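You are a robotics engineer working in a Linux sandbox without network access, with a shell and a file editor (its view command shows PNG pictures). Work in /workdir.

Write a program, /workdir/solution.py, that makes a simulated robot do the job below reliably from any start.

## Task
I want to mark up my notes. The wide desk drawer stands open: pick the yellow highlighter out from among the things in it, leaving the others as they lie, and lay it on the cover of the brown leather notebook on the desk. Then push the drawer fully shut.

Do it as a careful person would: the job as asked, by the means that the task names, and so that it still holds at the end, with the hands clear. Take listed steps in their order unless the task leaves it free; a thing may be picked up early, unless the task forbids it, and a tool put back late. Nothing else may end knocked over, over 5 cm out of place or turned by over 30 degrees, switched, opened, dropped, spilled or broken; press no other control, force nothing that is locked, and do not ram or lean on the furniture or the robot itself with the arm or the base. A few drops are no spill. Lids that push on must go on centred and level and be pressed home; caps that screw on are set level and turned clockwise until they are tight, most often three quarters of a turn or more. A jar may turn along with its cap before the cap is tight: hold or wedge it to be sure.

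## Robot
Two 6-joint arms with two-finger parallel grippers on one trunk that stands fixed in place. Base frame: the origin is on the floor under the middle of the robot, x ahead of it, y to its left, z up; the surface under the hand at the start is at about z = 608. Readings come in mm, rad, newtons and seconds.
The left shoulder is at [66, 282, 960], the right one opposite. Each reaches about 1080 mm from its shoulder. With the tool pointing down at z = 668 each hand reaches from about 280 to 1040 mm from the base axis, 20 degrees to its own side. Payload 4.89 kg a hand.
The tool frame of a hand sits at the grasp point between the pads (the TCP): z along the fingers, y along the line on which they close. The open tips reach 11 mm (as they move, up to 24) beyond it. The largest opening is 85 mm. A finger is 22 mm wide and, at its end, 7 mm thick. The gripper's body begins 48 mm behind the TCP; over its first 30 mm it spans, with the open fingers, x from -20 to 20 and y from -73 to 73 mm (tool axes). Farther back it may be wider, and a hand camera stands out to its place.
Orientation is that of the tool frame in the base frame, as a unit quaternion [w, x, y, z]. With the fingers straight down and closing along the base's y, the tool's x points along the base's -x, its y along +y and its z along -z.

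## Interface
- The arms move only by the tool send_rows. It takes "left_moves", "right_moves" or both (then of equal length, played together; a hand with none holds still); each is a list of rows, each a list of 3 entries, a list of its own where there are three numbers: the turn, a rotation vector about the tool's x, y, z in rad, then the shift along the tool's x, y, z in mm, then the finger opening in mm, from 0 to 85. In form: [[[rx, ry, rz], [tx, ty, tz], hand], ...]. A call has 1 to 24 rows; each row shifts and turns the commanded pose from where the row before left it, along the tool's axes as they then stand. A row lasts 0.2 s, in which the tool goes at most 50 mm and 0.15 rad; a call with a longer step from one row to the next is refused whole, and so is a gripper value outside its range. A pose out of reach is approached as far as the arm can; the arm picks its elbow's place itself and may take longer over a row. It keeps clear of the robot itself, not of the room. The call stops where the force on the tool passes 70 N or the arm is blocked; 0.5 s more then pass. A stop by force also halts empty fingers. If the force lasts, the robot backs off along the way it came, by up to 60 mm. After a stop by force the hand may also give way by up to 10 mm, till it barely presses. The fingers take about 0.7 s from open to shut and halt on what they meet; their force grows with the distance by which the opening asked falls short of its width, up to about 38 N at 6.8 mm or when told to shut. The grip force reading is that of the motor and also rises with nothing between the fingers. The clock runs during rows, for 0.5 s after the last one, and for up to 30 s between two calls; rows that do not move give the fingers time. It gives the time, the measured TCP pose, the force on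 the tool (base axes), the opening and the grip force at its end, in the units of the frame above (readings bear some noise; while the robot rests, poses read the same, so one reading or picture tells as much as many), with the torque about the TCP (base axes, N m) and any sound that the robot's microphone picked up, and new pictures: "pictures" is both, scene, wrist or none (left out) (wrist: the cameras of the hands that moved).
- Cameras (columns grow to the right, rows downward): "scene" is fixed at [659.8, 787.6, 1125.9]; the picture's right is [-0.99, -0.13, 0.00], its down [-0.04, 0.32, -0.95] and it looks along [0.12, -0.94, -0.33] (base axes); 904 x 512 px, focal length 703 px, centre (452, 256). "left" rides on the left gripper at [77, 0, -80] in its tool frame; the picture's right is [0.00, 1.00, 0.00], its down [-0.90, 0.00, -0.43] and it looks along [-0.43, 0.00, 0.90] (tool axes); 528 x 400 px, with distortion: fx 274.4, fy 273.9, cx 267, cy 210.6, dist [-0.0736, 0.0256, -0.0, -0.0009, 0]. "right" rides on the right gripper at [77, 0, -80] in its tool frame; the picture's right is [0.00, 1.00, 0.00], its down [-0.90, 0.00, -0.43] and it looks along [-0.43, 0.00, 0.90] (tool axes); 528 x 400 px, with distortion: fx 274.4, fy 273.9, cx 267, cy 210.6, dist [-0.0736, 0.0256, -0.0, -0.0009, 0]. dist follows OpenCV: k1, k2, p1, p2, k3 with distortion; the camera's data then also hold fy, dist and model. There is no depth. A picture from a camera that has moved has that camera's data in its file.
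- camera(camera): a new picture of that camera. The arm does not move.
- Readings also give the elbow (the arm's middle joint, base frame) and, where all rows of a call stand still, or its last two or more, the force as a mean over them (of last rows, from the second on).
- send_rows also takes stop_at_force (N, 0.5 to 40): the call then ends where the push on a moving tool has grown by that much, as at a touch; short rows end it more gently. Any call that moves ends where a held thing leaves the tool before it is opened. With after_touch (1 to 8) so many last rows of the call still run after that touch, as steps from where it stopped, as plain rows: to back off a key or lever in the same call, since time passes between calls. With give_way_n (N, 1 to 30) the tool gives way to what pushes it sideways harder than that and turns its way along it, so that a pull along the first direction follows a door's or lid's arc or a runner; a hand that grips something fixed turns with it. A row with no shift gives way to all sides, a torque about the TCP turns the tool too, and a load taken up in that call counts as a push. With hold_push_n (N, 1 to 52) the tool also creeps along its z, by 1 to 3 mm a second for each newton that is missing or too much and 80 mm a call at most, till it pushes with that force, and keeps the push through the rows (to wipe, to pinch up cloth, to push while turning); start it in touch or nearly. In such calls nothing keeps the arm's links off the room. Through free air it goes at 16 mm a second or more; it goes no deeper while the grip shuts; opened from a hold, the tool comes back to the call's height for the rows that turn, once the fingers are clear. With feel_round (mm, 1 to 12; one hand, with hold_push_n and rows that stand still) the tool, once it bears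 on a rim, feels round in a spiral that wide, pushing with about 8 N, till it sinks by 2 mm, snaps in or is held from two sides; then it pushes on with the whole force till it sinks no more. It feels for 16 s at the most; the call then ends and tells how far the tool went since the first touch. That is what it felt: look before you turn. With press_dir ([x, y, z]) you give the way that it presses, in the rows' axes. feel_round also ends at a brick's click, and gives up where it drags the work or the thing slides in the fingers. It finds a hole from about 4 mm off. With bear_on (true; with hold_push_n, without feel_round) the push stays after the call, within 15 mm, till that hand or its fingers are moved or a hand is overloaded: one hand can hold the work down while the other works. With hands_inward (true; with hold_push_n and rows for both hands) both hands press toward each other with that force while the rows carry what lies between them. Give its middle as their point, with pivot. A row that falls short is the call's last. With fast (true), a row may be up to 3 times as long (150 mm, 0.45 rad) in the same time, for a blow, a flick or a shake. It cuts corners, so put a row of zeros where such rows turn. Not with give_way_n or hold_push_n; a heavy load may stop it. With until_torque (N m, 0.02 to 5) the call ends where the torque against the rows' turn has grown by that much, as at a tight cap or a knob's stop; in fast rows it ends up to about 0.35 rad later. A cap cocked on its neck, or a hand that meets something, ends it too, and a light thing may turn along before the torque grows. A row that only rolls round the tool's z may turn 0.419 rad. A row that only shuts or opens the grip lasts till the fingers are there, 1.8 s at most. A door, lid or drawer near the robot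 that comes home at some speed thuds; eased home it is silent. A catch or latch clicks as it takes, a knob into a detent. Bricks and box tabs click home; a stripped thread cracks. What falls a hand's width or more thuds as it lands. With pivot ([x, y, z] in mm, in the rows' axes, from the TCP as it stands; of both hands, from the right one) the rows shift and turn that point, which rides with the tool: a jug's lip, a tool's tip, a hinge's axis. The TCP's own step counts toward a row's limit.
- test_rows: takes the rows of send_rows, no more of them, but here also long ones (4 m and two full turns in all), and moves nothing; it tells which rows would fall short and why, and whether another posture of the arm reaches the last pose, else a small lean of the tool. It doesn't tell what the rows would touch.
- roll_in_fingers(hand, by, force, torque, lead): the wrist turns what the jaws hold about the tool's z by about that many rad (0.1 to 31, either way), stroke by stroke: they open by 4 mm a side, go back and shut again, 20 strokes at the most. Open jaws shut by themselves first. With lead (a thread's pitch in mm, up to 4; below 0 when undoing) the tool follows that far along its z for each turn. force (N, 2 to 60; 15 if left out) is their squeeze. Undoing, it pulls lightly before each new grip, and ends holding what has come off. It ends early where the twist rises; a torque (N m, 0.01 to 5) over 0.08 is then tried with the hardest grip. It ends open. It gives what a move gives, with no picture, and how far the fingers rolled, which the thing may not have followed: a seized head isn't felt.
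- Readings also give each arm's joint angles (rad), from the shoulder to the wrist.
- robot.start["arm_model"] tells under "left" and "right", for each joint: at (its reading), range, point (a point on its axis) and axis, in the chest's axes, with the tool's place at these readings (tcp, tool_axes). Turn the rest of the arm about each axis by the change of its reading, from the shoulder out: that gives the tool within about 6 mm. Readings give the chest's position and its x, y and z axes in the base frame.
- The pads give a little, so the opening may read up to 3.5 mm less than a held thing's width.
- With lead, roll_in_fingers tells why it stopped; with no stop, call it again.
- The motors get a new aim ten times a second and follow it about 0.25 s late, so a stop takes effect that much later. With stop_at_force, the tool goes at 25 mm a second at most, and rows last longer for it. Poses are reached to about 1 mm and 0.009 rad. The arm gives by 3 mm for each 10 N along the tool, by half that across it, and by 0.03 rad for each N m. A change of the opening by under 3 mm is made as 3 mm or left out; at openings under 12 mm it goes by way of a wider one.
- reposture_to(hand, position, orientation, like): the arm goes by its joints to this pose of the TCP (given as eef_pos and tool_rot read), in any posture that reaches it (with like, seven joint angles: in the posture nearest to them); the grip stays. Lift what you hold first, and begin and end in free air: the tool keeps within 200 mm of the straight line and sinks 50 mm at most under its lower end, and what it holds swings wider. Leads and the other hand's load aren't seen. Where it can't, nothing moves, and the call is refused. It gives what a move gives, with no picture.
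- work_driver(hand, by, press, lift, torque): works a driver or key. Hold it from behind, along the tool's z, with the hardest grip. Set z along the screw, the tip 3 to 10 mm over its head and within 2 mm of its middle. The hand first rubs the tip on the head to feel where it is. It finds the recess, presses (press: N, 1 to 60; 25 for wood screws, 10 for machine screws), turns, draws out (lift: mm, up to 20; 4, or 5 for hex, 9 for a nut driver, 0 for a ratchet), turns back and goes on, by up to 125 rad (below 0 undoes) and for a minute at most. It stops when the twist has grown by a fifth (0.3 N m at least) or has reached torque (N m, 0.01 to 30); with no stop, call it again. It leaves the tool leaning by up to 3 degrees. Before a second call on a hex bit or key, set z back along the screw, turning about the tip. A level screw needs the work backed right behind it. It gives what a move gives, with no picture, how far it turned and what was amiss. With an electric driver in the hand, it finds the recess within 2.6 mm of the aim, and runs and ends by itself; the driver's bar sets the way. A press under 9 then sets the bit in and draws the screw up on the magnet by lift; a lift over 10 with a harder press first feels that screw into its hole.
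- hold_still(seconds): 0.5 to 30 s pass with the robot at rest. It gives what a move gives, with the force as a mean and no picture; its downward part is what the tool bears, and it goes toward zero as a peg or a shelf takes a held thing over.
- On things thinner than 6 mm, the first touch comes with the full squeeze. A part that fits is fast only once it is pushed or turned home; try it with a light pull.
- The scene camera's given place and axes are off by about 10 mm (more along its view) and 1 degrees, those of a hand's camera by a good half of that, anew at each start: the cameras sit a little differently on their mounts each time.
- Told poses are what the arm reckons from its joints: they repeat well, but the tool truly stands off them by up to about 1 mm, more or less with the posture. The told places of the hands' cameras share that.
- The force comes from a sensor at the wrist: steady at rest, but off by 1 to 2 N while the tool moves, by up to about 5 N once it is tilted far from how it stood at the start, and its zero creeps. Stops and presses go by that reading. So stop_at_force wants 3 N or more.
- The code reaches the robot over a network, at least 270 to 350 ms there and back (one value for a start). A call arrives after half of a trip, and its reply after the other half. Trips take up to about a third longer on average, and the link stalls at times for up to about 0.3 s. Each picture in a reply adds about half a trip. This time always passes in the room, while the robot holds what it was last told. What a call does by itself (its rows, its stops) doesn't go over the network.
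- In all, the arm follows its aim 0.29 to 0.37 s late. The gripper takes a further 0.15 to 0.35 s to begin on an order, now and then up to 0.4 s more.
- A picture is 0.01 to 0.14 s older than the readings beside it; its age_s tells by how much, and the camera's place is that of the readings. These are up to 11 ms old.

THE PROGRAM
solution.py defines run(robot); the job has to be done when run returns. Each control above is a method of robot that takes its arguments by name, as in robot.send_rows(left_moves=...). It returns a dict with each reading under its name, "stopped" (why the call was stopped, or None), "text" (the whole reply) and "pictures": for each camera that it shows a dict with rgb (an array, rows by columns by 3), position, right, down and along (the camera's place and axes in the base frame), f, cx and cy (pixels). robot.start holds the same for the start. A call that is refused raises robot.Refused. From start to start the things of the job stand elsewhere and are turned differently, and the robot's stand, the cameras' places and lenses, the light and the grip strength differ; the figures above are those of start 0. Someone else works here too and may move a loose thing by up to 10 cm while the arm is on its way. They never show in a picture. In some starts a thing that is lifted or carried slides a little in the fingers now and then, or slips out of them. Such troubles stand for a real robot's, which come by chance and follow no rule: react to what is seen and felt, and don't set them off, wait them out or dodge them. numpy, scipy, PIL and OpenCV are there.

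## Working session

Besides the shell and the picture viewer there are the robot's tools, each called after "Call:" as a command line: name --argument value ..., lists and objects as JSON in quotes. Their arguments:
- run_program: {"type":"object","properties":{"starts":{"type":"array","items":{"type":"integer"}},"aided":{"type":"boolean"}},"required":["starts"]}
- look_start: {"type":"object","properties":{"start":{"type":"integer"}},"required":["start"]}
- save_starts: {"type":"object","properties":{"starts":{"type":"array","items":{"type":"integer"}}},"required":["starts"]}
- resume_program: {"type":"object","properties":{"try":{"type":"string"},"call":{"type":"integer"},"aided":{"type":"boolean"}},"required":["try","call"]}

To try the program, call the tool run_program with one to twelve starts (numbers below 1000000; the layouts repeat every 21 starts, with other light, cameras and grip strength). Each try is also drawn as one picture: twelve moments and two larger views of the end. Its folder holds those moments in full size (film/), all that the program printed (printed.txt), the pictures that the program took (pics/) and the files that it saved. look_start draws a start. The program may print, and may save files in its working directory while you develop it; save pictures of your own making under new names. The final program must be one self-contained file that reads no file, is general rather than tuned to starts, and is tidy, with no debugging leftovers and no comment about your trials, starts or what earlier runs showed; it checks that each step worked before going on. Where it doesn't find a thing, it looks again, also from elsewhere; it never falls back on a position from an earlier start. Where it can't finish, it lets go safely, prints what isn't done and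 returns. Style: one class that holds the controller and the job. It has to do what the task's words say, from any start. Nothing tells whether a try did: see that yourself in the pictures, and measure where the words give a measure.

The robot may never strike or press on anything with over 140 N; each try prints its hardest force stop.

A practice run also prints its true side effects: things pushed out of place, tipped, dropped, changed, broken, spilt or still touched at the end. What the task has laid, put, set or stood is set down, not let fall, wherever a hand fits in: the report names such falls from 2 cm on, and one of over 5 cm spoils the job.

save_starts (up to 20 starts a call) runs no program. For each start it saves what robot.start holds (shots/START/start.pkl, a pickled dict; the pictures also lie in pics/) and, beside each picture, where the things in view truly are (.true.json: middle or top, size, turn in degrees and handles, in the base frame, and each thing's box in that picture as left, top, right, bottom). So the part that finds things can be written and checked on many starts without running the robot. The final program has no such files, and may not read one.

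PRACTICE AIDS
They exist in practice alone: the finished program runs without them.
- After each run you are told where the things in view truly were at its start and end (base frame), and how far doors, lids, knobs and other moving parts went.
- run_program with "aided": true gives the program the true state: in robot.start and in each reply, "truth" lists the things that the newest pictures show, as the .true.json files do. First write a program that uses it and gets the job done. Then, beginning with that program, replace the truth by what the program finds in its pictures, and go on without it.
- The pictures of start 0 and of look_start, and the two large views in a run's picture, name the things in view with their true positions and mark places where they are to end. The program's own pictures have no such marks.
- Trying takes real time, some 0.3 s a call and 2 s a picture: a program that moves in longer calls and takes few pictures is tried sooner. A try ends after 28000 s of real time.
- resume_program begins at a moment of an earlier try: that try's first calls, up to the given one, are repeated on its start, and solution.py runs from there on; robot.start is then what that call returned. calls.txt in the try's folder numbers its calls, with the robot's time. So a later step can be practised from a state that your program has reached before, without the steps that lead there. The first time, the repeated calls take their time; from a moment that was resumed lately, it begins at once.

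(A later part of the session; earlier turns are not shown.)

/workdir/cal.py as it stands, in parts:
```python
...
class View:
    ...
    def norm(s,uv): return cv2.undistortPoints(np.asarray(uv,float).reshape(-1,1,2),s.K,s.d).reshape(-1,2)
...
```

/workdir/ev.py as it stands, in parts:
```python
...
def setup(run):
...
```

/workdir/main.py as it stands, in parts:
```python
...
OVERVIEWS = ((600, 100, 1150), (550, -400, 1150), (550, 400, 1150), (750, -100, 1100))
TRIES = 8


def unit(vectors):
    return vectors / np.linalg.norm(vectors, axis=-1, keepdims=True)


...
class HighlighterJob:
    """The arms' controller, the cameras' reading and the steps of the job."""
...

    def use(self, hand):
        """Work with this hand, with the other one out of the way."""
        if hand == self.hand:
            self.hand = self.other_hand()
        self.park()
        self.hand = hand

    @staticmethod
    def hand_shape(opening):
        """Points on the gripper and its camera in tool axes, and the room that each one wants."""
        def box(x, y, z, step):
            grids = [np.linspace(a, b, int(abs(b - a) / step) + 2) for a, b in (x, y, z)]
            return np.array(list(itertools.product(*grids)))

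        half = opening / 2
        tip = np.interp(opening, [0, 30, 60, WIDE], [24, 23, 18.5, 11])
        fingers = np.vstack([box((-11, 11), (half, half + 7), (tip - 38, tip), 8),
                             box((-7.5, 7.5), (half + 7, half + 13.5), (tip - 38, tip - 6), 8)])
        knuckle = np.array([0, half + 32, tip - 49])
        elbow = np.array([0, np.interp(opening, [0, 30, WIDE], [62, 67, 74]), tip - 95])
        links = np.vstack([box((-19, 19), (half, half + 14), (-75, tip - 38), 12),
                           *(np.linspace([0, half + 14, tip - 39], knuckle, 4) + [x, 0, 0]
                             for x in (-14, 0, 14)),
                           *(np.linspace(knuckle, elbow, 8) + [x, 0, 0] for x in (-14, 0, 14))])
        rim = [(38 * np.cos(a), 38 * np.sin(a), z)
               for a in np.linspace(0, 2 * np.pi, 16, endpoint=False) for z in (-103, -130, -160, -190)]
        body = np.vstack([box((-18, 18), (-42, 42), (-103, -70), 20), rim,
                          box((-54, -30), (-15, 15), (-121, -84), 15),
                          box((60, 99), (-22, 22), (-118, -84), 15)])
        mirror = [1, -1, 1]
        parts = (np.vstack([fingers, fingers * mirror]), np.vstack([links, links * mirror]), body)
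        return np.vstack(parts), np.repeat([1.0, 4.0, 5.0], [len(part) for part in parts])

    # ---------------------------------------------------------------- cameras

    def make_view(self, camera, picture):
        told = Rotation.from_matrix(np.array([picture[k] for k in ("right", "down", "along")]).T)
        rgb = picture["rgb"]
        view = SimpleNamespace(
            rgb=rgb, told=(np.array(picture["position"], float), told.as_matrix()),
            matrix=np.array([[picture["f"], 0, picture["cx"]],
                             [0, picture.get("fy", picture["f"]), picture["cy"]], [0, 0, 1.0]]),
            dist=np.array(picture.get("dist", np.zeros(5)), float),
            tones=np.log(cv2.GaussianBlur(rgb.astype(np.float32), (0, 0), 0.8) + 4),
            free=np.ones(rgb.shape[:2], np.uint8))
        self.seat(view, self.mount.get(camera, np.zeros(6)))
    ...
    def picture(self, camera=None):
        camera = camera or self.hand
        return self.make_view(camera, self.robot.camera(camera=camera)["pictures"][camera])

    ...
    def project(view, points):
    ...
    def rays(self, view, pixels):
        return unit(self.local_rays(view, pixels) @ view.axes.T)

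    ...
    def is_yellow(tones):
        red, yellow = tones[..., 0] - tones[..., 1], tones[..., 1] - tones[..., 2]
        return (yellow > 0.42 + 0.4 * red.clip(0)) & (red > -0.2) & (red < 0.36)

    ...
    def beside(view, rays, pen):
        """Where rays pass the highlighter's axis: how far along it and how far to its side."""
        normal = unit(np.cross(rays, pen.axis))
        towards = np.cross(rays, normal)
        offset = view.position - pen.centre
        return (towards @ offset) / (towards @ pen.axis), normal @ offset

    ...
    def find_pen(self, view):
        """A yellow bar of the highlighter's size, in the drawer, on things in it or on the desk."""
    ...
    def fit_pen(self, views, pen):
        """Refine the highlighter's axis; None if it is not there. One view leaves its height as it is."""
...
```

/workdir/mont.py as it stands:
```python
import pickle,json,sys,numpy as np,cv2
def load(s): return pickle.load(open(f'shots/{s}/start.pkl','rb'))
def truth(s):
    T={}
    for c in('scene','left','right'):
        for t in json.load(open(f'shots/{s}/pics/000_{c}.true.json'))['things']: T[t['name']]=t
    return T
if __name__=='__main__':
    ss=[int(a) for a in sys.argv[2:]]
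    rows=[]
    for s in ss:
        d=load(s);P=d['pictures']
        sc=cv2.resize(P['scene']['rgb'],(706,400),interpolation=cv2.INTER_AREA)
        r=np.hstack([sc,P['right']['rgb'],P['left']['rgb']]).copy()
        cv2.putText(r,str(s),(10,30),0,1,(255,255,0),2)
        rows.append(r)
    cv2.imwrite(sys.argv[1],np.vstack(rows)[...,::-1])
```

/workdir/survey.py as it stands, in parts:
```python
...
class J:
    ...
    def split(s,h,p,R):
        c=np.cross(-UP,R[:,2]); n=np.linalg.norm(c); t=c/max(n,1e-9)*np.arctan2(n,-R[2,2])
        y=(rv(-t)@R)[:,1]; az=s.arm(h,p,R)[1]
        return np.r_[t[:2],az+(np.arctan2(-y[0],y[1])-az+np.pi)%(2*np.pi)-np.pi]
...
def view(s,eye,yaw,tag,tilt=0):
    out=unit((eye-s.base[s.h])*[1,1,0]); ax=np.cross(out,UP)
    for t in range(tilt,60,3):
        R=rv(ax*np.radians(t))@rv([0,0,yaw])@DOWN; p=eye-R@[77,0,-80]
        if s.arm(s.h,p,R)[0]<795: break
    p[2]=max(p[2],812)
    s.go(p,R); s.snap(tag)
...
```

View /workdir/m1.png

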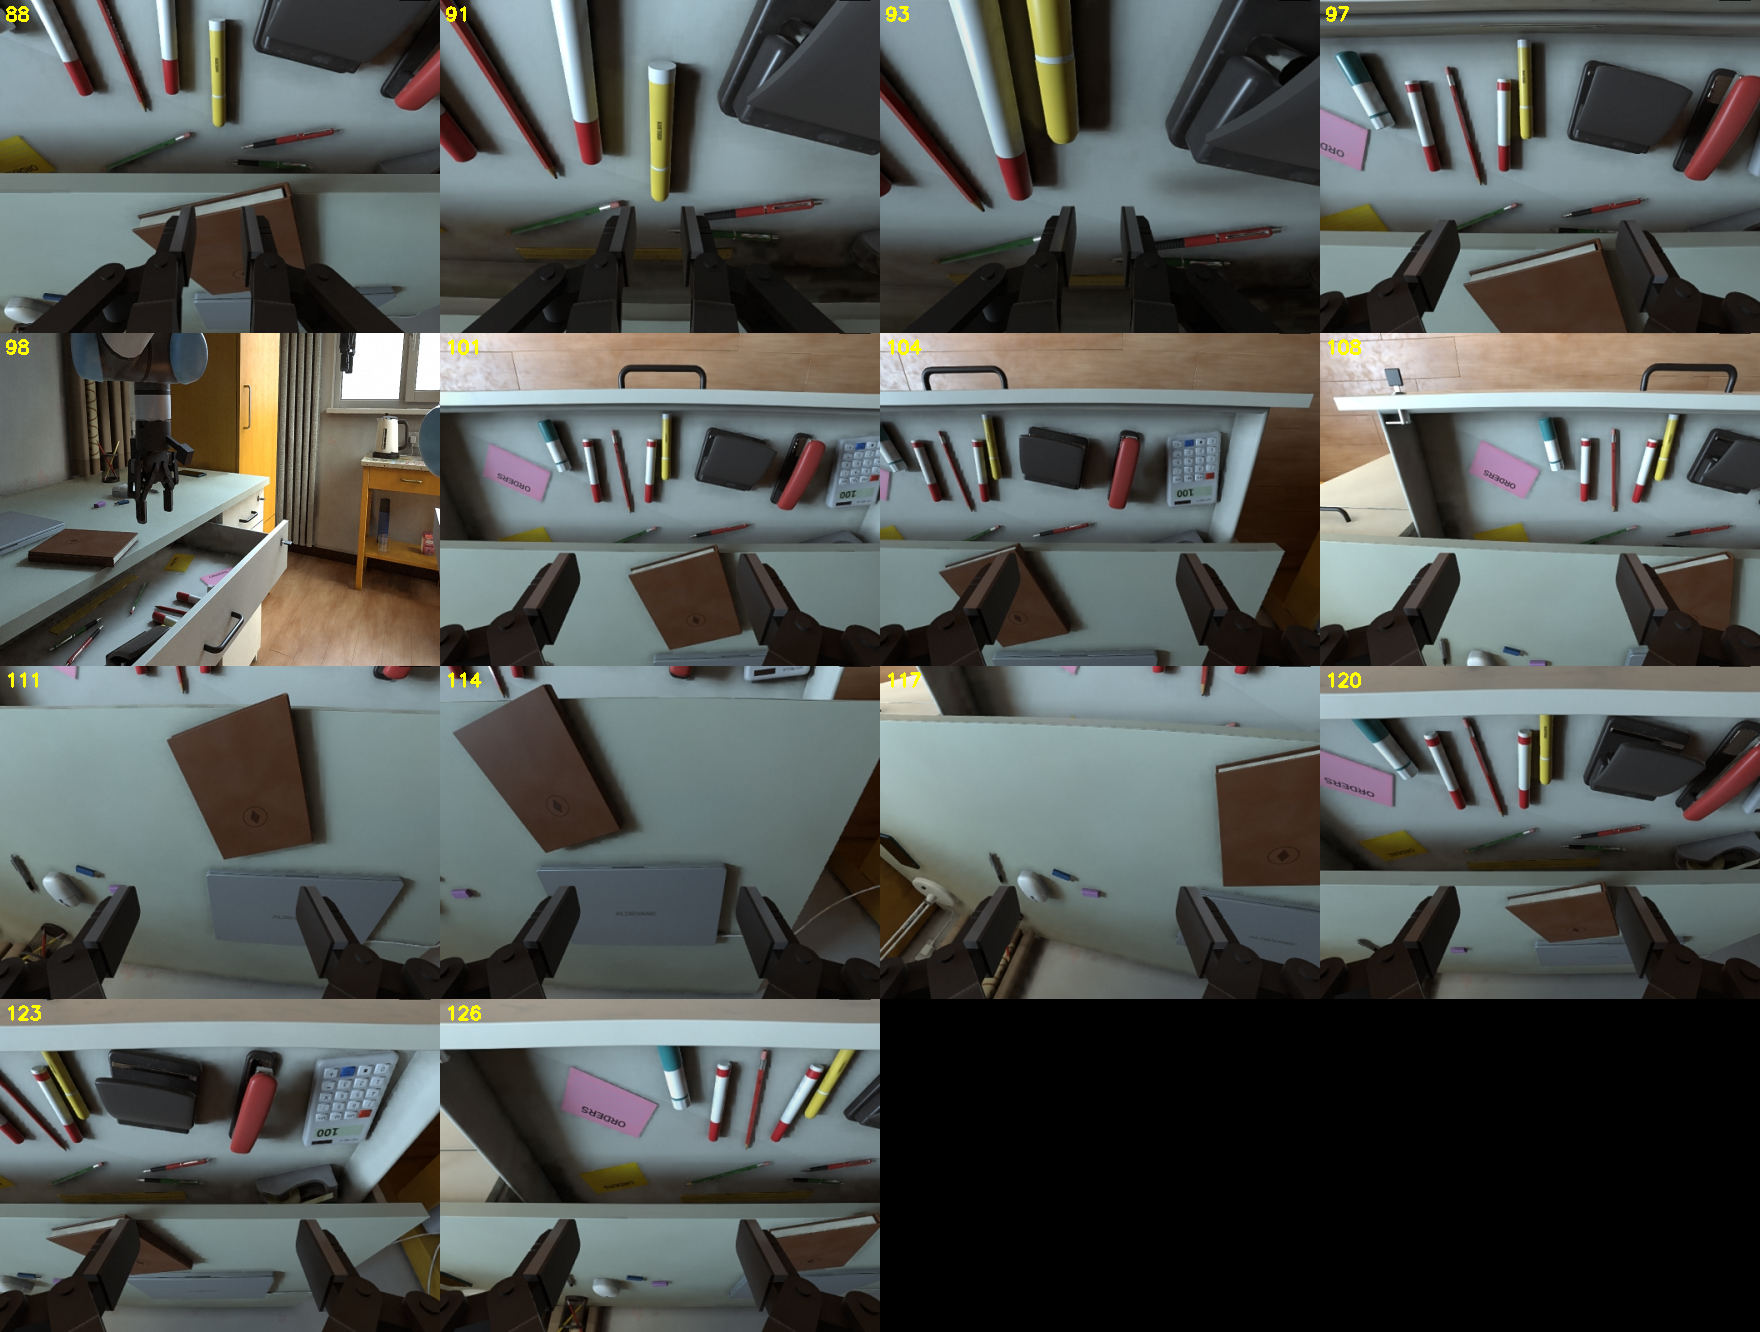

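View /workdir/m0.png

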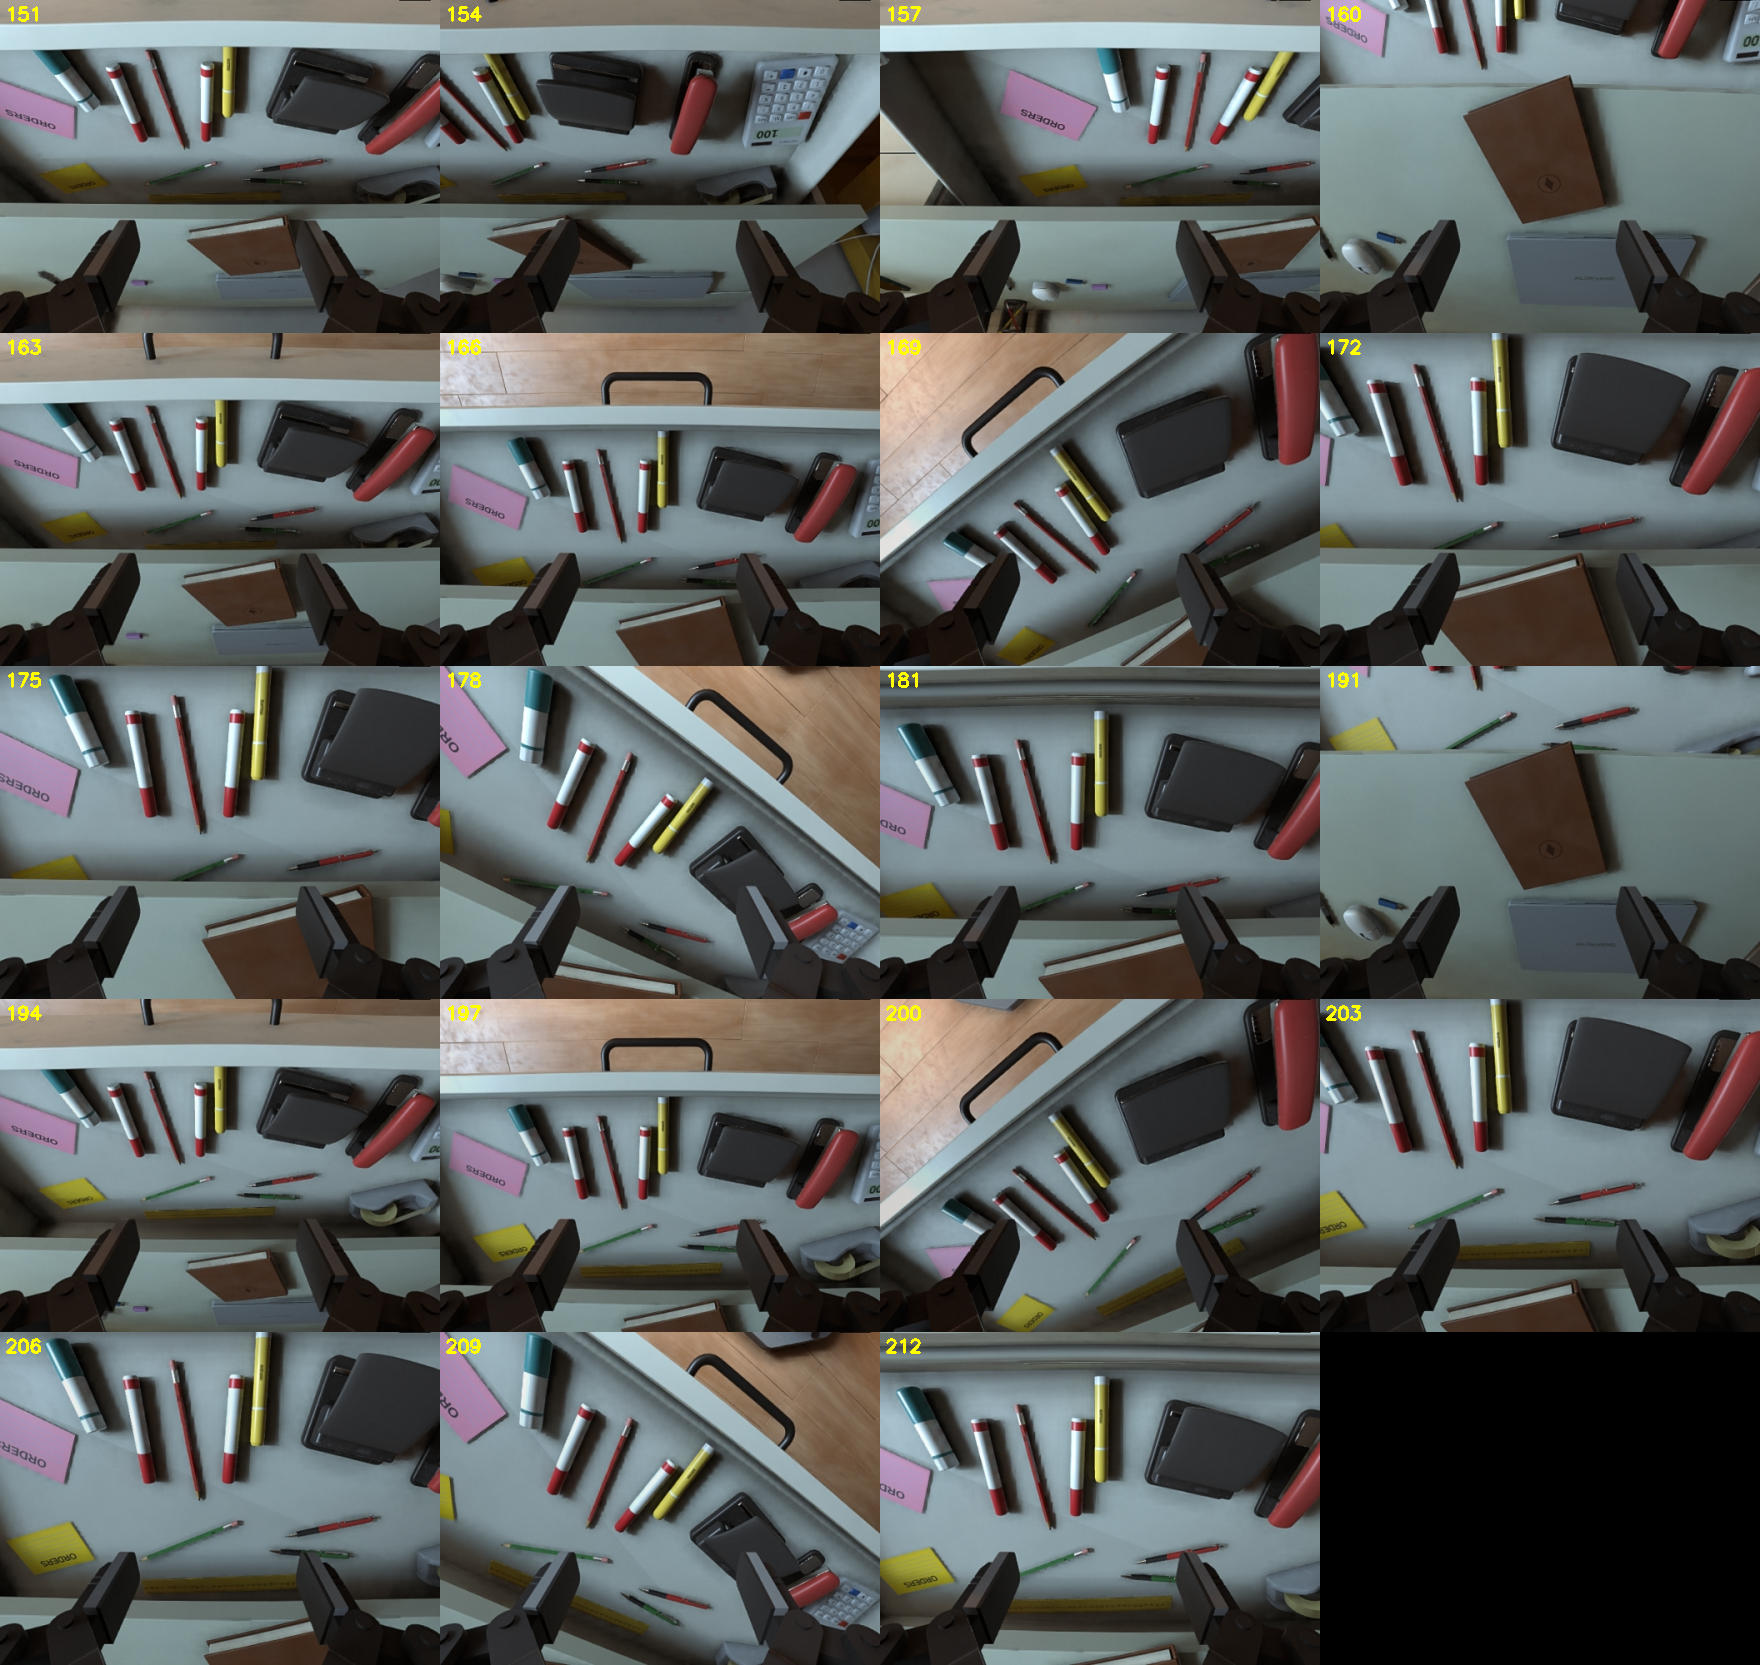

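```bash
cd /workdir && cat ev.py | head -60; cat > mk.py <<'EOF'
import pickle,sys,numpy as np,cv2
import main as M
from ev import setup
L=pickle.load(open(sys.argv[1]+'/log.pkl','rb'))
out=[]
for i in map(int,sys.argv[2:]):
    n,k,x=L[i]; rgb=x['pictures'][k['camera']]['rgb']
    t=np.log(cv2.GaussianBlur(rgb.astype(np.float32),(0,0),0.8)+4)
    m=M.HighlighterJob.is_yellow(t)
    ys,xs=np.nonzero(cv2.erode(m.astype(np.uint8),np.ones((5,5)))[:220,200:360]); cx=int(np.median(xs))+200; cy=int(np.median(ys))
    y0=max(cy-75,0); sl=np.s_[y0:y0+150,cx-40:cx+40]
    a=rgb[sl]; b=a.copy(); b[m[sl]]=(b[m[sl]]*0.5+[128,0,128]).astype(np.uint8)
    out.append(cv2.resize(np.hstack([a,b]),None,fx=3,fy=3,interpolation=cv2.INTER_NEAREST))
    np.set_printoptions(precision=2,suppress=True,linewidth=200)
    r=cy+20; print(i); print(' G  ',rgb[r,cx-22:cx+12,1]); print(' yel',(t[r,cx-22:cx+12,1]-t[r,cx-22:cx+12,2]))
cv2.imwrite('m0.png',np.hstack(out)[...,::-1])
EOF
python3 mk.py runs/012_start26 97 181 212 2>&1 | tail -20
```

```text
import main,pickle,glob,sys,numpy as np,re
from types import SimpleNamespace as NS
from mont import truth
np.set_printoptions(precision=0,suppress=True,linewidth=200)
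def setup(run):
    L=pickle.load(open(run+'/log.pkl','rb')); s=int(re.search(r'start(\d+)',run).group(1))
    j=main.HighlighterJob(NS(start=L[0][2])); j.choose_hand=lambda:None; j.search=lambda *a:None
    j.take_stock(); V=[]
    for i,(n,k,x) in enumerate(L):
        if n=='send_rows': j.state=x
        if n=='camera':
            v=j.make_view(k['camera'],x['pictures'][k['camera']]); v.i=i; v.cam=k['camera']; v.state=j.state; V.append(v)
    W=[v for v in V if v.cam!='scene']; j.hand=W[0].cam; j.calibrate(W[:8]); j.heading=j.find_heading(W[:8])
    for v in W: j.seat(v,j.mount[j.hand])
    j.front=j.find_front(W[1:8],j.front-35,j.front+35); j.edge=j.find_edge(W[:8],j.front+100,j.front+330)
    return j,V,s
if __name__=='__main__':
  for run in sys.argv[1:]:
    j,V,s=setup(run); T=truth(s%21); c=np.array(T['leather notebook']['centre'])
    out=[]
    for v in V[:26]:
        b=j.find_book(v)
        if b: out.append('%d:%.0f(%.1f)'%(v.i,np.linalg.norm((b.centre-c)[:2]),b.score))
    print(run[5:],' '.join(out))
    p=T['highlighter']; pen=NS(centre=np.array(p['centre']),axis=np.array([np.cos(np.radians(p['yaw'])),np.sin(np.radians(p['yaw'])),0]))
    f=j.fit_pen(V[1:8],pen); f.centre[2]=616.5; f.axis=main.unit(f.axis*[1,1,0]); out=[]
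    for v in V[8:12]:
        q=j.fit_pen([v],f); out.append((v.i,q and np.array(q.seen),bool(j.shows(v,f))))
    print('     len %.0f'%f.length,'along %.1f'%((f.centre-pen.centre)@pen.axis),out)
97
 G   [156 128  97  77  76  82  88  59  23  26  28  29  31  31  31  30  27  22  41 165 223 216 213 203 186 172 156 139 115  85  56  42  43  54]
 yel [-0.04  0.01  0.12  0.29  0.44  0.49  0.5   0.59  0.82  0.82  0.72  0.7   0.68  0.66  0.66  0.69  0.88  1.39  1.01  0.69  0.65  0.67  0.67  0.68  0.72  0.77  0.81  0.84  0.88  0.95  1.05  1.01  0.71
  0.49]
181
 G   [ 76  73  76  81  50  15  17  20  19  24  28  28  28  27  26  20  56 218 210 204 203 197 183 171 160 146 129 105  79  55  47  48  51  18]
 yel [0.26 0.41 0.46 0.46 0.54 0.8  0.81 0.66 0.64 0.59 0.57 0.6  0.65 0.73 0.94 1.35 0.88 0.62 0.64 0.68 0.67 0.67 0.72 0.77 0.81 0.83 0.86 0.9  0.99 1.14 1.08 0.81 0.65 0.71]
212
 G   [ 76  79  82  83  48  20  21  25  27  30  34  32  32  31  29  30 107 233 228 224 225 213 197 183 170 156 137 112  81  56  47  49  56  23]
 yel [0.26 0.35 0.38 0.39 0.49 0.66 0.63 0.54 0.53 0.53 0.53 0.54 0.56 0.65 0.98 1.13 0.79 0.64 0.65 0.66 0.63 0.64 0.7  0.76 0.8  0.83 0.85 0.89 0.98 1.1  1.04 0.76 0.56 0.56]
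```

View /workdir/m0.png

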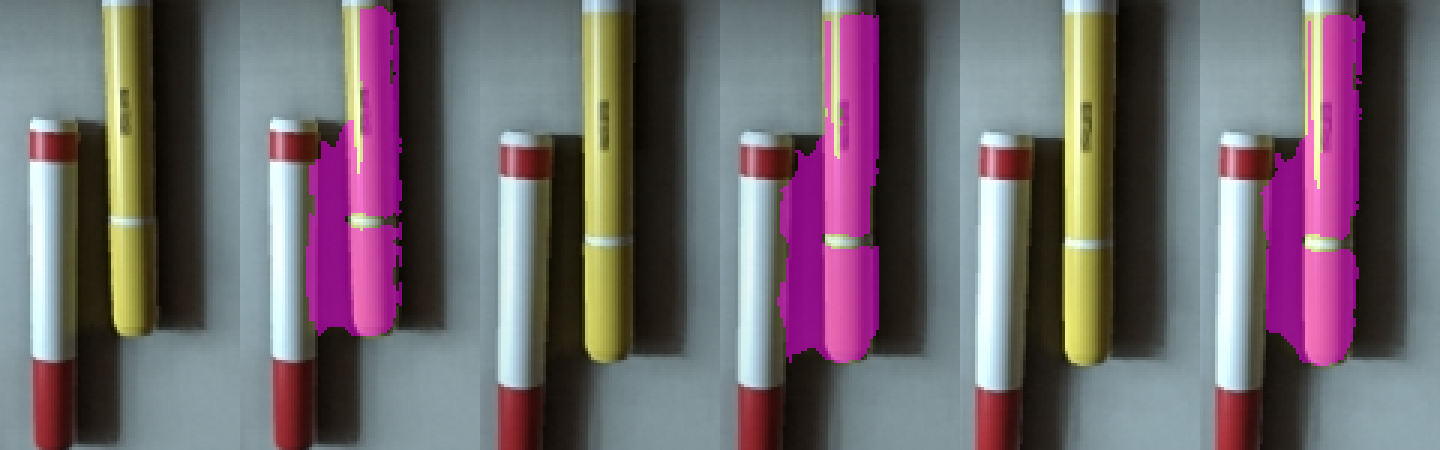

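```bash
cd /workdir && cat > prof.py <<'EOF'
import sys,glob,pickle,numpy as np,cv2,main,os
from types import SimpleNamespace as NS
from ev import setup
from mont import truth
from multiprocessing import Pool
def one(run):
    try: j,V,s=setup(run)
    except Exception as e: return None
    T=truth(s%21); p=T['highlighter']
    pen=NS(centre=np.array(p['centre'],float),axis=np.array([np.cos(np.radians(p['yaw'])),np.sin(np.radians(p['yaw'])),0]))
    W=[v for v in V if v.cam!='scene']
    for v in V: v.state={k:x for k,x in v.state.items() if k!='pictures' and k!='truth'}
    d={k:getattr(j,k) for k in ('heading','front','edge','middle','mount','hand','shoulder','book')}
    return run,d,V,pen
if __name__=='__main__':
    runs=[r for r in sorted(glob.glob('runs/0*')) if os.path.exists(r+'/log.pkl') and r[5:8] in ('006','008','009','010','012')]
    with Pool(6) as P: R=[r for r in P.map(one,runs) if r]
    for r in R:
        for v in r[2]: v.tones=None
    pickle.dump(R,open('/tmp/R.pkl','wb')); print(len(R),len(runs),[r[0][5:] for r in R])
EOF
nproc; time python3 prof.py
cat > prof2.py <<'EOF'
import pickle,numpy as np,cv2,main
from types import SimpleNamespace as NS
R=pickle.load(open('/tmp/R.pkl','rb')); J=main.HighlighterJob
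tiles=[]
def rect(v,pen,img):
    ray=main.unit(pen.centre-v.position); side=main.unit(np.cross(ray,pen.axis))
    g=pen.centre+np.arange(-75,75,0.5)[:,None,None]*pen.axis+np.arange(-20,20,0.5)[None,:,None]*side
    return cv2.remap(img,J.project(v,g).astype(np.float32),None,cv2.INTER_LINEAR)
for run,d,V,pen in R:
    v=[v for v in V if v.cam!='scene'][7]
    t=np.log(cv2.GaussianBlur(v.rgb.astype(np.float32),(0,0),0.8)+4)
    a=rect(v,pen,v.rgb).copy(); m=rect(v,pen,J.is_yellow(t).astype(np.float32))>0.5
    c,_=cv2.findContours(m.astype(np.uint8),cv2.RETR_LIST,cv2.CHAIN_APPROX_NONE); cv2.drawContours(a,c,-1,(255,0,255),1)
    cv2.putText(a,run.split('start')[1],(0,12),0,.45,(0,255,0),1); tiles.append(a)
while len(tiles)%13: tiles.append(tiles[0]*0)
im=np.vstack([np.hstack(tiles[i:i+13]) for i in range(0,len(tiles),13)])
cv2.imwrite('m0.png',cv2.resize(im,None,fx=1.5,fy=1.5)[...,::-1])
EOF
python3 prof2.py
```

```text
2bash:  3475 Killed                     python3 prof.py

real	1m26.253s
user	0m3.376s
sys	0m9.532s
Process ForkPoolWorker-2:
Traceback (most recent call last):
BrokenPipeError: [Errno 32] Broken pipe

During handling of the above exception, another exception occurred:

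Traceback (most recent call last):
BrokenPipeError: [Errno 32] Broken pipe
Process ForkPoolWorker-6:
Traceback (most recent call last):
BrokenPipeError: [Errno 32] Broken pipe

During handling of the above exception, another exception occurred:

Traceback (most recent call last):
BrokenPipeError: [Errno 32] Broken pipe
Process ForkPoolWorker-1:
Traceback (most recent call last):
BrokenPipeError: [Errno 32] Broken pipe

During handling of the above exception, another exception occurred:

Traceback (most recent call last):
BrokenPipeError: [Errno 32] Broken pipe
Traceback (most recent call last):
  File "/workdir/prof2.py", line 3, in <module>
    R=pickle.load(open('/tmp/R.pkl','rb')); J=main.HighlighterJob
                  ~~~~^^^^^^^^^^^^^^^^^^^
FileNotFoundError: [Errno 2] No such file or directory: '/tmp/R.pkl'
```

View /workdir/m0.png

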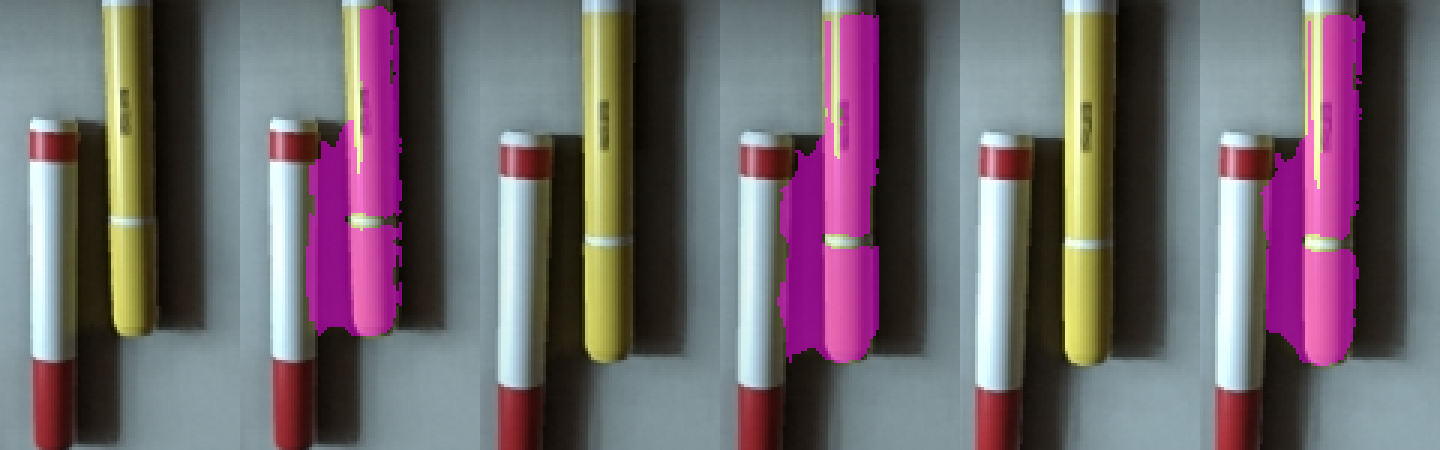

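```bash
cd /workdir && mkdir -p cache && cat > prof.py <<'EOF'
import sys,glob,pickle,numpy as np,cv2,main,os
from types import SimpleNamespace as NS
from ev import setup
from mont import truth
def one(run):
    j,V,s=setup(run)
    T=truth(s%21); p=T['highlighter']
    pen=NS(centre=np.array(p['centre'],float),axis=np.array([np.cos(np.radians(p['yaw'])),np.sin(np.radians(p['yaw'])),0]))
    for v in V: v.state={k:x for k,x in v.state.items() if k!='pictures' and k!='truth'}; v.tones=None
    d={k:getattr(j,k) for k in ('heading','front','edge','middle','mount','hand','shoulder','book')}
    return run,d,V,pen
def load(name):
    run,d,V,pen=pickle.load(open('cache/'+name+'.pkl','rb'))
    j=main.HighlighterJob.__new__(main.HighlighterJob); j.__dict__.update(d)
    for v in V: v.tones=np.log(cv2.GaussianBlur(v.rgb.astype(np.float32),(0,0),0.8)+4)
    return j,V,pen
def names(): return sorted(os.path.basename(p)[:-4] for p in glob.glob('cache/*.pkl'))
if __name__=='__main__':
    for r in sorted(glob.glob('runs/0*')):
        if os.path.exists(r+'/log.pkl') and r[5:8]>='006' and not os.path.exists('cache/'+r[5:]+'.pkl'):
            try: pickle.dump(one(r),open('cache/'+r[5:]+'.pkl','wb'))
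            except Exception as e: print(r,repr(e))
EOF
time python3 prof.py 2>&1 | tail
cat > prof2.py <<'EOF'
import pickle,numpy as np,cv2,main,sys
from prof import load,names
J=main.HighlighterJob
tiles=[]
def rect(v,pen,img):
    ray=main.unit(pen.centre-v.position); side=main.unit(np.cross(ray,pen.axis))
    g=pen.centre+np.arange(-75,75,0.5)[:,None,None]*pen.axis+np.arange(-20,20,0.5)[None,:,None]*side
    return cv2.remap(img,J.project(v,g).astype(np.float32),None,cv2.INTER_LINEAR)
for n in names():
    j,V,pen=load(n)
    v=[v for v in V if v.cam!='scene'][int(sys.argv[1])]
    M=j.yellow_mask(v) if hasattr(j,'yellow_mask') else J.is_yellow(v.tones)
    a=rect(v,pen,v.rgb).copy(); m=rect(v,pen,M.astype(np.float32))>0.5
    c,_=cv2.findContours(m.astype(np.uint8),cv2.RETR_LIST,cv2.CHAIN_APPROX_NONE); cv2.drawContours(a,c,-1,(255,0,255),1)
    cv2.putText(a,n.split('start')[1],(0,12),0,.45,(0,255,0),1); tiles.append(a)
while len(tiles)%14: tiles.append(tiles[0]*0)
im=np.vstack([np.hstack(tiles[i:i+14]) for i in range(0,len(tiles),14)])
cv2.imwrite('m0.png',cv2.resize(im,None,fx=1.4,fy=1.4)[...,::-1])
EOF
python3 prof2.py 7 2>&1 | tail -3
```

```text
real	1m9.701s
user	1m13.437s
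sys	0m2.198s
```

View /workdir/m0.png

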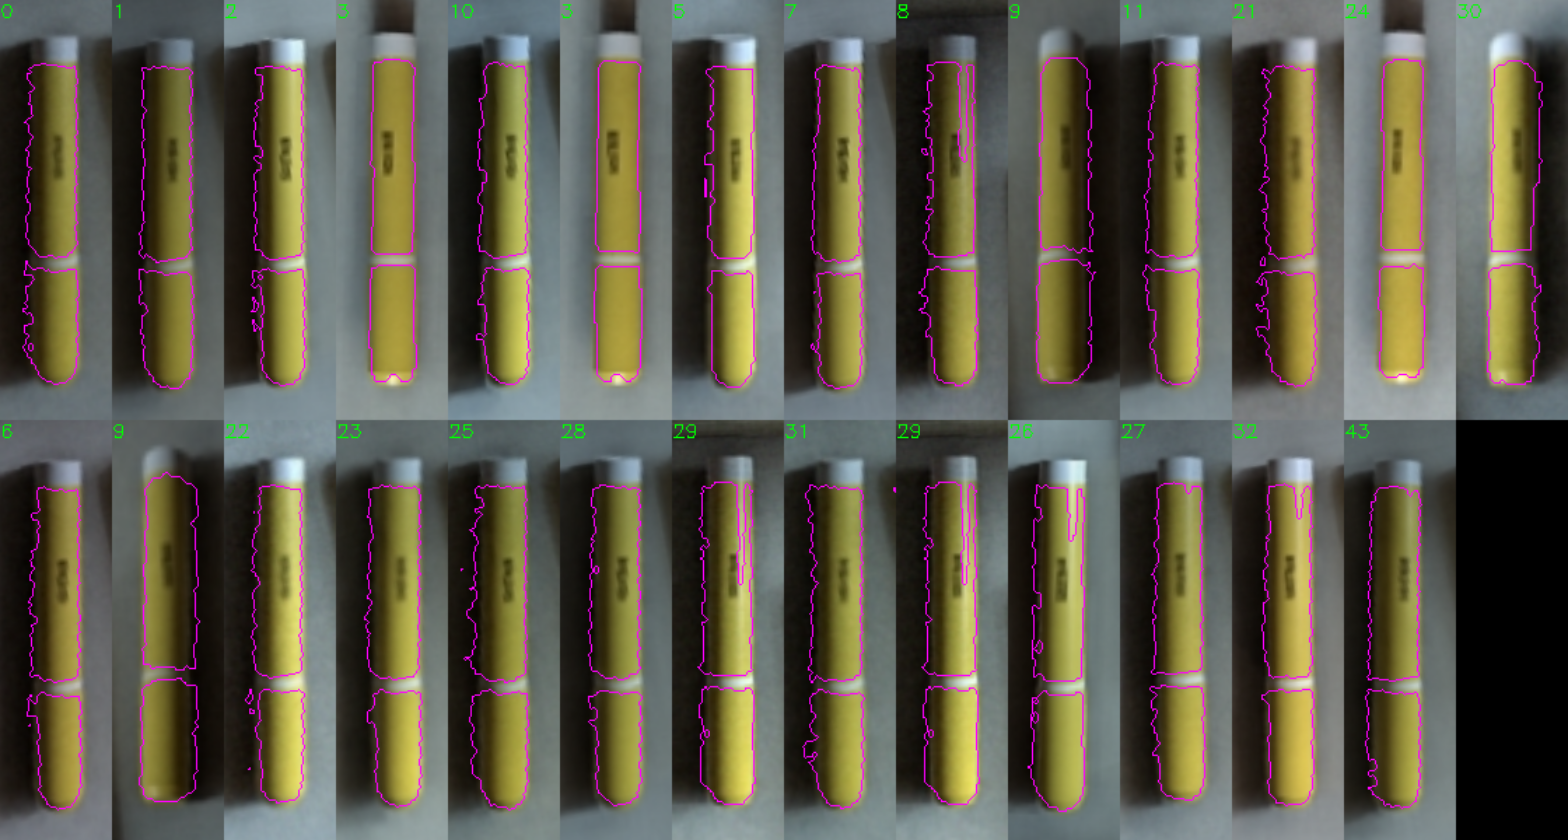

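```bash
cd /workdir && cp main.py old.py && python3 - <<'EOF'
s=open('main.py').read()
old=s[s.index("    @staticmethod\n    def is_yellow(tones):"):s.index("    @staticmethod\n    def beside(")]
new='''    @staticmethod
    def is_yellow(tones, least=0.42):
        red, yellow = tones[..., 0] - tones[..., 1], tones[..., 1] - tones[..., 2]
        return (yellow > least + 0.4 * red.clip(0)) & (red > -0.2) & (red < 0.36)

    @staticmethod
    def patches(mask):
        """The patches of a mask that have some size, each as a mask without specks and gaps."""
        mask = cv2.morphologyEx(mask.astype(np.uint8), cv2.MORPH_OPEN, np.ones((3, 3)))
        count, labels, stats, _ = cv2.connectedComponentsWithStats(
            cv2.morphologyEx(mask, cv2.MORPH_CLOSE, np.ones((7, 7))))
        return [labels == i for i in range(1, count) if 60 < stats[i, cv2.CC_STAT_AREA] < 40000]

    def yellow_mask(self, view):
        """Yellow things with their gloss, but without the weaker yellow that they throw into shadows beside them."""
        strength = np.exp(view.tones[..., 1]) - np.exp(view.tones[..., 2])
        tinted, mask = self.is_yellow(view.tones, 0.2), np.zeros(strength.shape, bool)
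        for patch in self.patches(self.is_yellow(view.tones)):
            pixels = np.argwhere(cv2.dilate(patch.astype(np.uint8), np.ones((9, 9))) & tinted)
            weights = strength[tuple(pixels.T)]
            along = pixels @ np.linalg.eigh(np.cov(pixels.T, aweights=weights ** 2))[1][:, 1]
            slices = ((along - along.min()) / 4).astype(int)
            peaks = ndimage.maximum_filter1d(ndimage.maximum(weights, slices, np.arange(slices.max() + 1)), 3)
            mask[tuple(pixels[weights > FR * peaks[slices]].T)] = True
        return mask

    def yellow_patches(self, view):
        """The rays through each yellow patch of a picture."""
        return [self.rays(view, np.argwhere(patch)[:, ::-1]) for patch in self.patches(self.yellow_mask(view))]

'''
s=s.replace(old,new).replace("TRIES = 8\n","TRIES = 8\nFR = 0.3\n")
open('main.py','w').write(s)
EOF
cat > cmp.py <<'EOF'
import numpy as np,main,old,sys,copy
from prof import load,names
from types import SimpleNamespace as NS
np.set_printoptions(precision=1,suppress=True,linewidth=200)
res={}
for n in names():
    j,V,pen=load(n); W=[v for v in V if v.cam!='scene']
    o=old.HighlighterJob.__new__(old.HighlighterJob); o.__dict__.update(j.__dict__)
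    side=main.unit(np.cross(main.UP,pen.axis))
    for name,k,fr in (('old',o,0),('.22',j,.22),('.3',j,.3),('.38',j,.38)):
        main.FR=fr
        f=k.fit_pen(W[1:8],pen)
        if f is None: print(n,name,'none'); continue
        d=f.centre-pen.centre
        g=[k.find_pen(v) for v in W[1:8]]
        good=sum(1 for x in g if x and np.linalg.norm(x.centre-pen.centre)<15); bad=sum(1 for x in g if x)-good
        c=[k.fit_pen([v],pen) for v in W[8:10]]; c=[(x.centre-pen.centre)@side if x else np.nan for x in c]
        res.setdefault(name,[]).append([d@side,d@pen.axis,d[2],f.length,np.degrees(f.axis@side),np.degrees(f.axis[2]),good,bad,*c])
for k,r in res.items():
    r=np.array(r); print(k,len(r),'mean',np.nanmean(r,0),'sd',np.nanstd(r,0),'nan',np.isnan(r).sum(0)[-2:],'maxside',abs(r[:,0]).max().round(1),'min good',r[:,6].min())
EOF
time python3 cmp.py 2>&1 | tail -20
cat > c26.py <<'EOF'
import numpy as np,main,old,sys
from prof import load
np.set_printoptions(precision=1,suppress=True,linewidth=200)
j,V,pen=load('012_start26'); o=old.HighlighterJob.__new__(old.HighlighterJob); o.__dict__.update(j.__dict__)
for fr in (.22,.3,.38):
    main.FR=fr; print(fr,[v.i for v in V if 96<v.i<182 and j.find_pen(v)])
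    for a,b in ((162,182),(193,213)):
        if a>190: j.front-=73
        W=[v for v in V if a<v.i<b]; g=j.find_pen(W[-1]); f=g and j.fit_pen(W,g); print('  ',f and (f.centre,f.axis*100,f.length))
        if a>190: j.front+=73
EOF
python3 c26.py
```

```text
old 27 mean [  0.4   4.2  -1.9 109.7  -0.3   0.8   7.    0.    0.7   0. ] sd [0.9 0.8 1.2 1.1 0.4 0.8 0.2 0.2 1.3 0.8] nan [3 3] maxside 2.5 min good 6.0
.22 27 mean [ -0.9   4.3  -1.1 111.8  -0.2   0.6   6.9   0.1  -0.9  -1. ] sd [1.2 0.8 1.1 1.4 0.3 0.5 0.6 0.6 1.2 1. ] nan [3 3] maxside 2.9 min good 4.0
.3 27 mean [ -1.3   3.9  -0.  110.8  -0.3   1.2   7.    0.   -1.2  -1.4] sd [1.5 0.8 1.  1.5 0.3 0.7 0.  0.  1.5 1.4] nan [3 3] maxside 3.3 min good 7.0
.38 27 mean [ -1.5   3.6   1.  110.   -0.3   1.1   7.    0.   -1.5  -1.6] sd [1.7 0.8 0.9 1.6 0.3 0.6 0.  0.  1.7 1.6] nan [3 4] maxside 3.7 min good 7.0
0.22 [97, 101, 108, 120, 126, 129, 133, 139, 151, 157, 163, 166, 172, 175, 178, 181]
   (array([691.8, -21.8, 617.8]), array([-99.8,   2.5,  -5.3]), np.float64(112.12093107570976))
   (array([618.3, -21.9, 618.1]), array([-99.7,   2.6,  -7.2]), np.float64(111.55703349193547))
0.3 [97, 101, 108, 120, 126, 129, 133, 139, 151, 157, 163, 166, 169, 172, 175, 178, 181]
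   (array([691.7, -22.1, 618.3]), array([-99.8,   2.1,  -5.6]), np.float64(111.75757188234181))
   (array([618.5, -22.2, 618.1]), array([-99.9,   1.8,  -4.8]), np.float64(111.5887120264165))
0.38 [97, 101, 104, 108, 120, 123, 126, 129, 133, 136, 139, 151, 154, 157, 163, 166, 169, 172, 175, 178, 181]
   (array([691.5, -22.5, 619.5]), array([-99.8,   1.8,  -5.6]), np.float64(111.13216468008558))
   (array([618.2, -22.6, 619.2]), array([-99.9,   1.6,  -4.7]), np.float64(110.48866862069909))
real	0m22.974s
user	0m21.662s
sys	0m2.164s
```

```bash
cd /workdir && python3 - <<'EOF'
s=open('main.py').read()
s=s.replace('''        tinted, mask = self.is_yellow(view.tones, 0.2), np.zeros(strength.shape, bool)
        for patch in self.patches(self.is_yellow(view.tones)):
''','''        pure, tinted = self.is_yellow(view.tones), self.is_yellow(view.tones, 0.2)
        mask = np.zeros_like(pure)
        for patch in self.patches(pure):
''')
s=s.replace('''            mask[tuple(pixels[weights > FR * peaks[slices]].T)] = True
''','''            mask[tuple(pixels.T)] |= weights > np.where(pure[tuple(pixels.T)], FR, 0.6) * peaks[slices]
''')
open('main.py','w').write(s)
EOF
sed -i "s/('.22',j,.22),('.3',j,.3),('.38',j,.38)/('.12',j,.12),('.17',j,.17),('.22',j,.22),('.3',j,.3)/" cmp.py; sed -i "s/(.22,.3,.38)/(.12,.17,.22,.3)/" c26.py; python3 cmp.py 2>&1 | tail; python3 c26.py
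```

```text
old 27 mean [  0.4   4.2  -1.9 109.7  -0.3   0.8   7.    0.    0.7   0. ] sd [0.9 0.8 1.2 1.1 0.4 0.8 0.2 0.2 1.3 0.8] nan [3 3] maxside 2.5 min good 6.0
.12 27 mean [  0.    4.1  -1.2 109.8  -0.2   0.5   7.    0.    0.1  -0.2] sd [0.8 0.7 1.1 1.1 0.3 0.4 0.2 0.2 0.9 0.8] nan [3 3] maxside 1.8 min good 6.0
.17 27 mean [ -0.2   4.1  -1.2 109.8  -0.1   0.5   7.    0.   -0.2  -0.4] sd [0.8 0.7 1.1 1.1 0.2 0.3 0.  0.  0.9 0.7] nan [3 3] maxside 1.8 min good 7.0
.22 27 mean [ -0.4   4.1  -1.1 109.7  -0.2   0.6   7.    0.   -0.4  -0.6] sd [0.9 0.8 1.1 1.1 0.3 0.4 0.  0.  0.9 0.8] nan [3 3] maxside 2.2 min good 7.0
.3 27 mean [ -0.8   3.9  -0.3 109.3  -0.2   1.1   7.    0.   -0.8  -1.1] sd [1.2 0.8 1.  1.2 0.3 0.5 0.  0.  1.2 1.2] nan [3 3] maxside 2.8 min good 7.0
0.12 [101, 108, 126, 133, 139, 157]
   None
   None
0.17 [101, 108, 120, 126, 133, 139, 151, 157, 166, 178, 181]
   (array([692. , -21.6, 617.3]), array([-99.9,   3.2,  -2. ]), np.float64(111.07459951773714))
   (array([618.2, -21.8, 618.6]), array([-99.7,   3.7,  -7.4]), np.float64(110.45809881885057))
0.22 [97, 101, 108, 120, 126, 129, 133, 139, 151, 157, 163, 166, 172, 175, 178, 181]
   (array([691.7, -21.7, 617.8]), array([-99.9,   2.9,  -4. ]), np.float64(110.60131185064444))
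   (array([618.4, -21.7, 617.8]), array([-99.8,   2.7,  -5.1]), np.float64(110.98385260502607))
0.3 [97, 101, 108, 120, 126, 129, 133, 139, 151, 157, 163, 166, 169, 172, 175, 178, 181]
   (array([691.5, -22. , 618.4]), array([-99.8,   2.6,  -5.1]), np.float64(110.41252852663945))
   (array([618.3, -22. , 618.2]), array([-99.9,   2.2,  -4.8]), np.float64(110.81224931503576))
```

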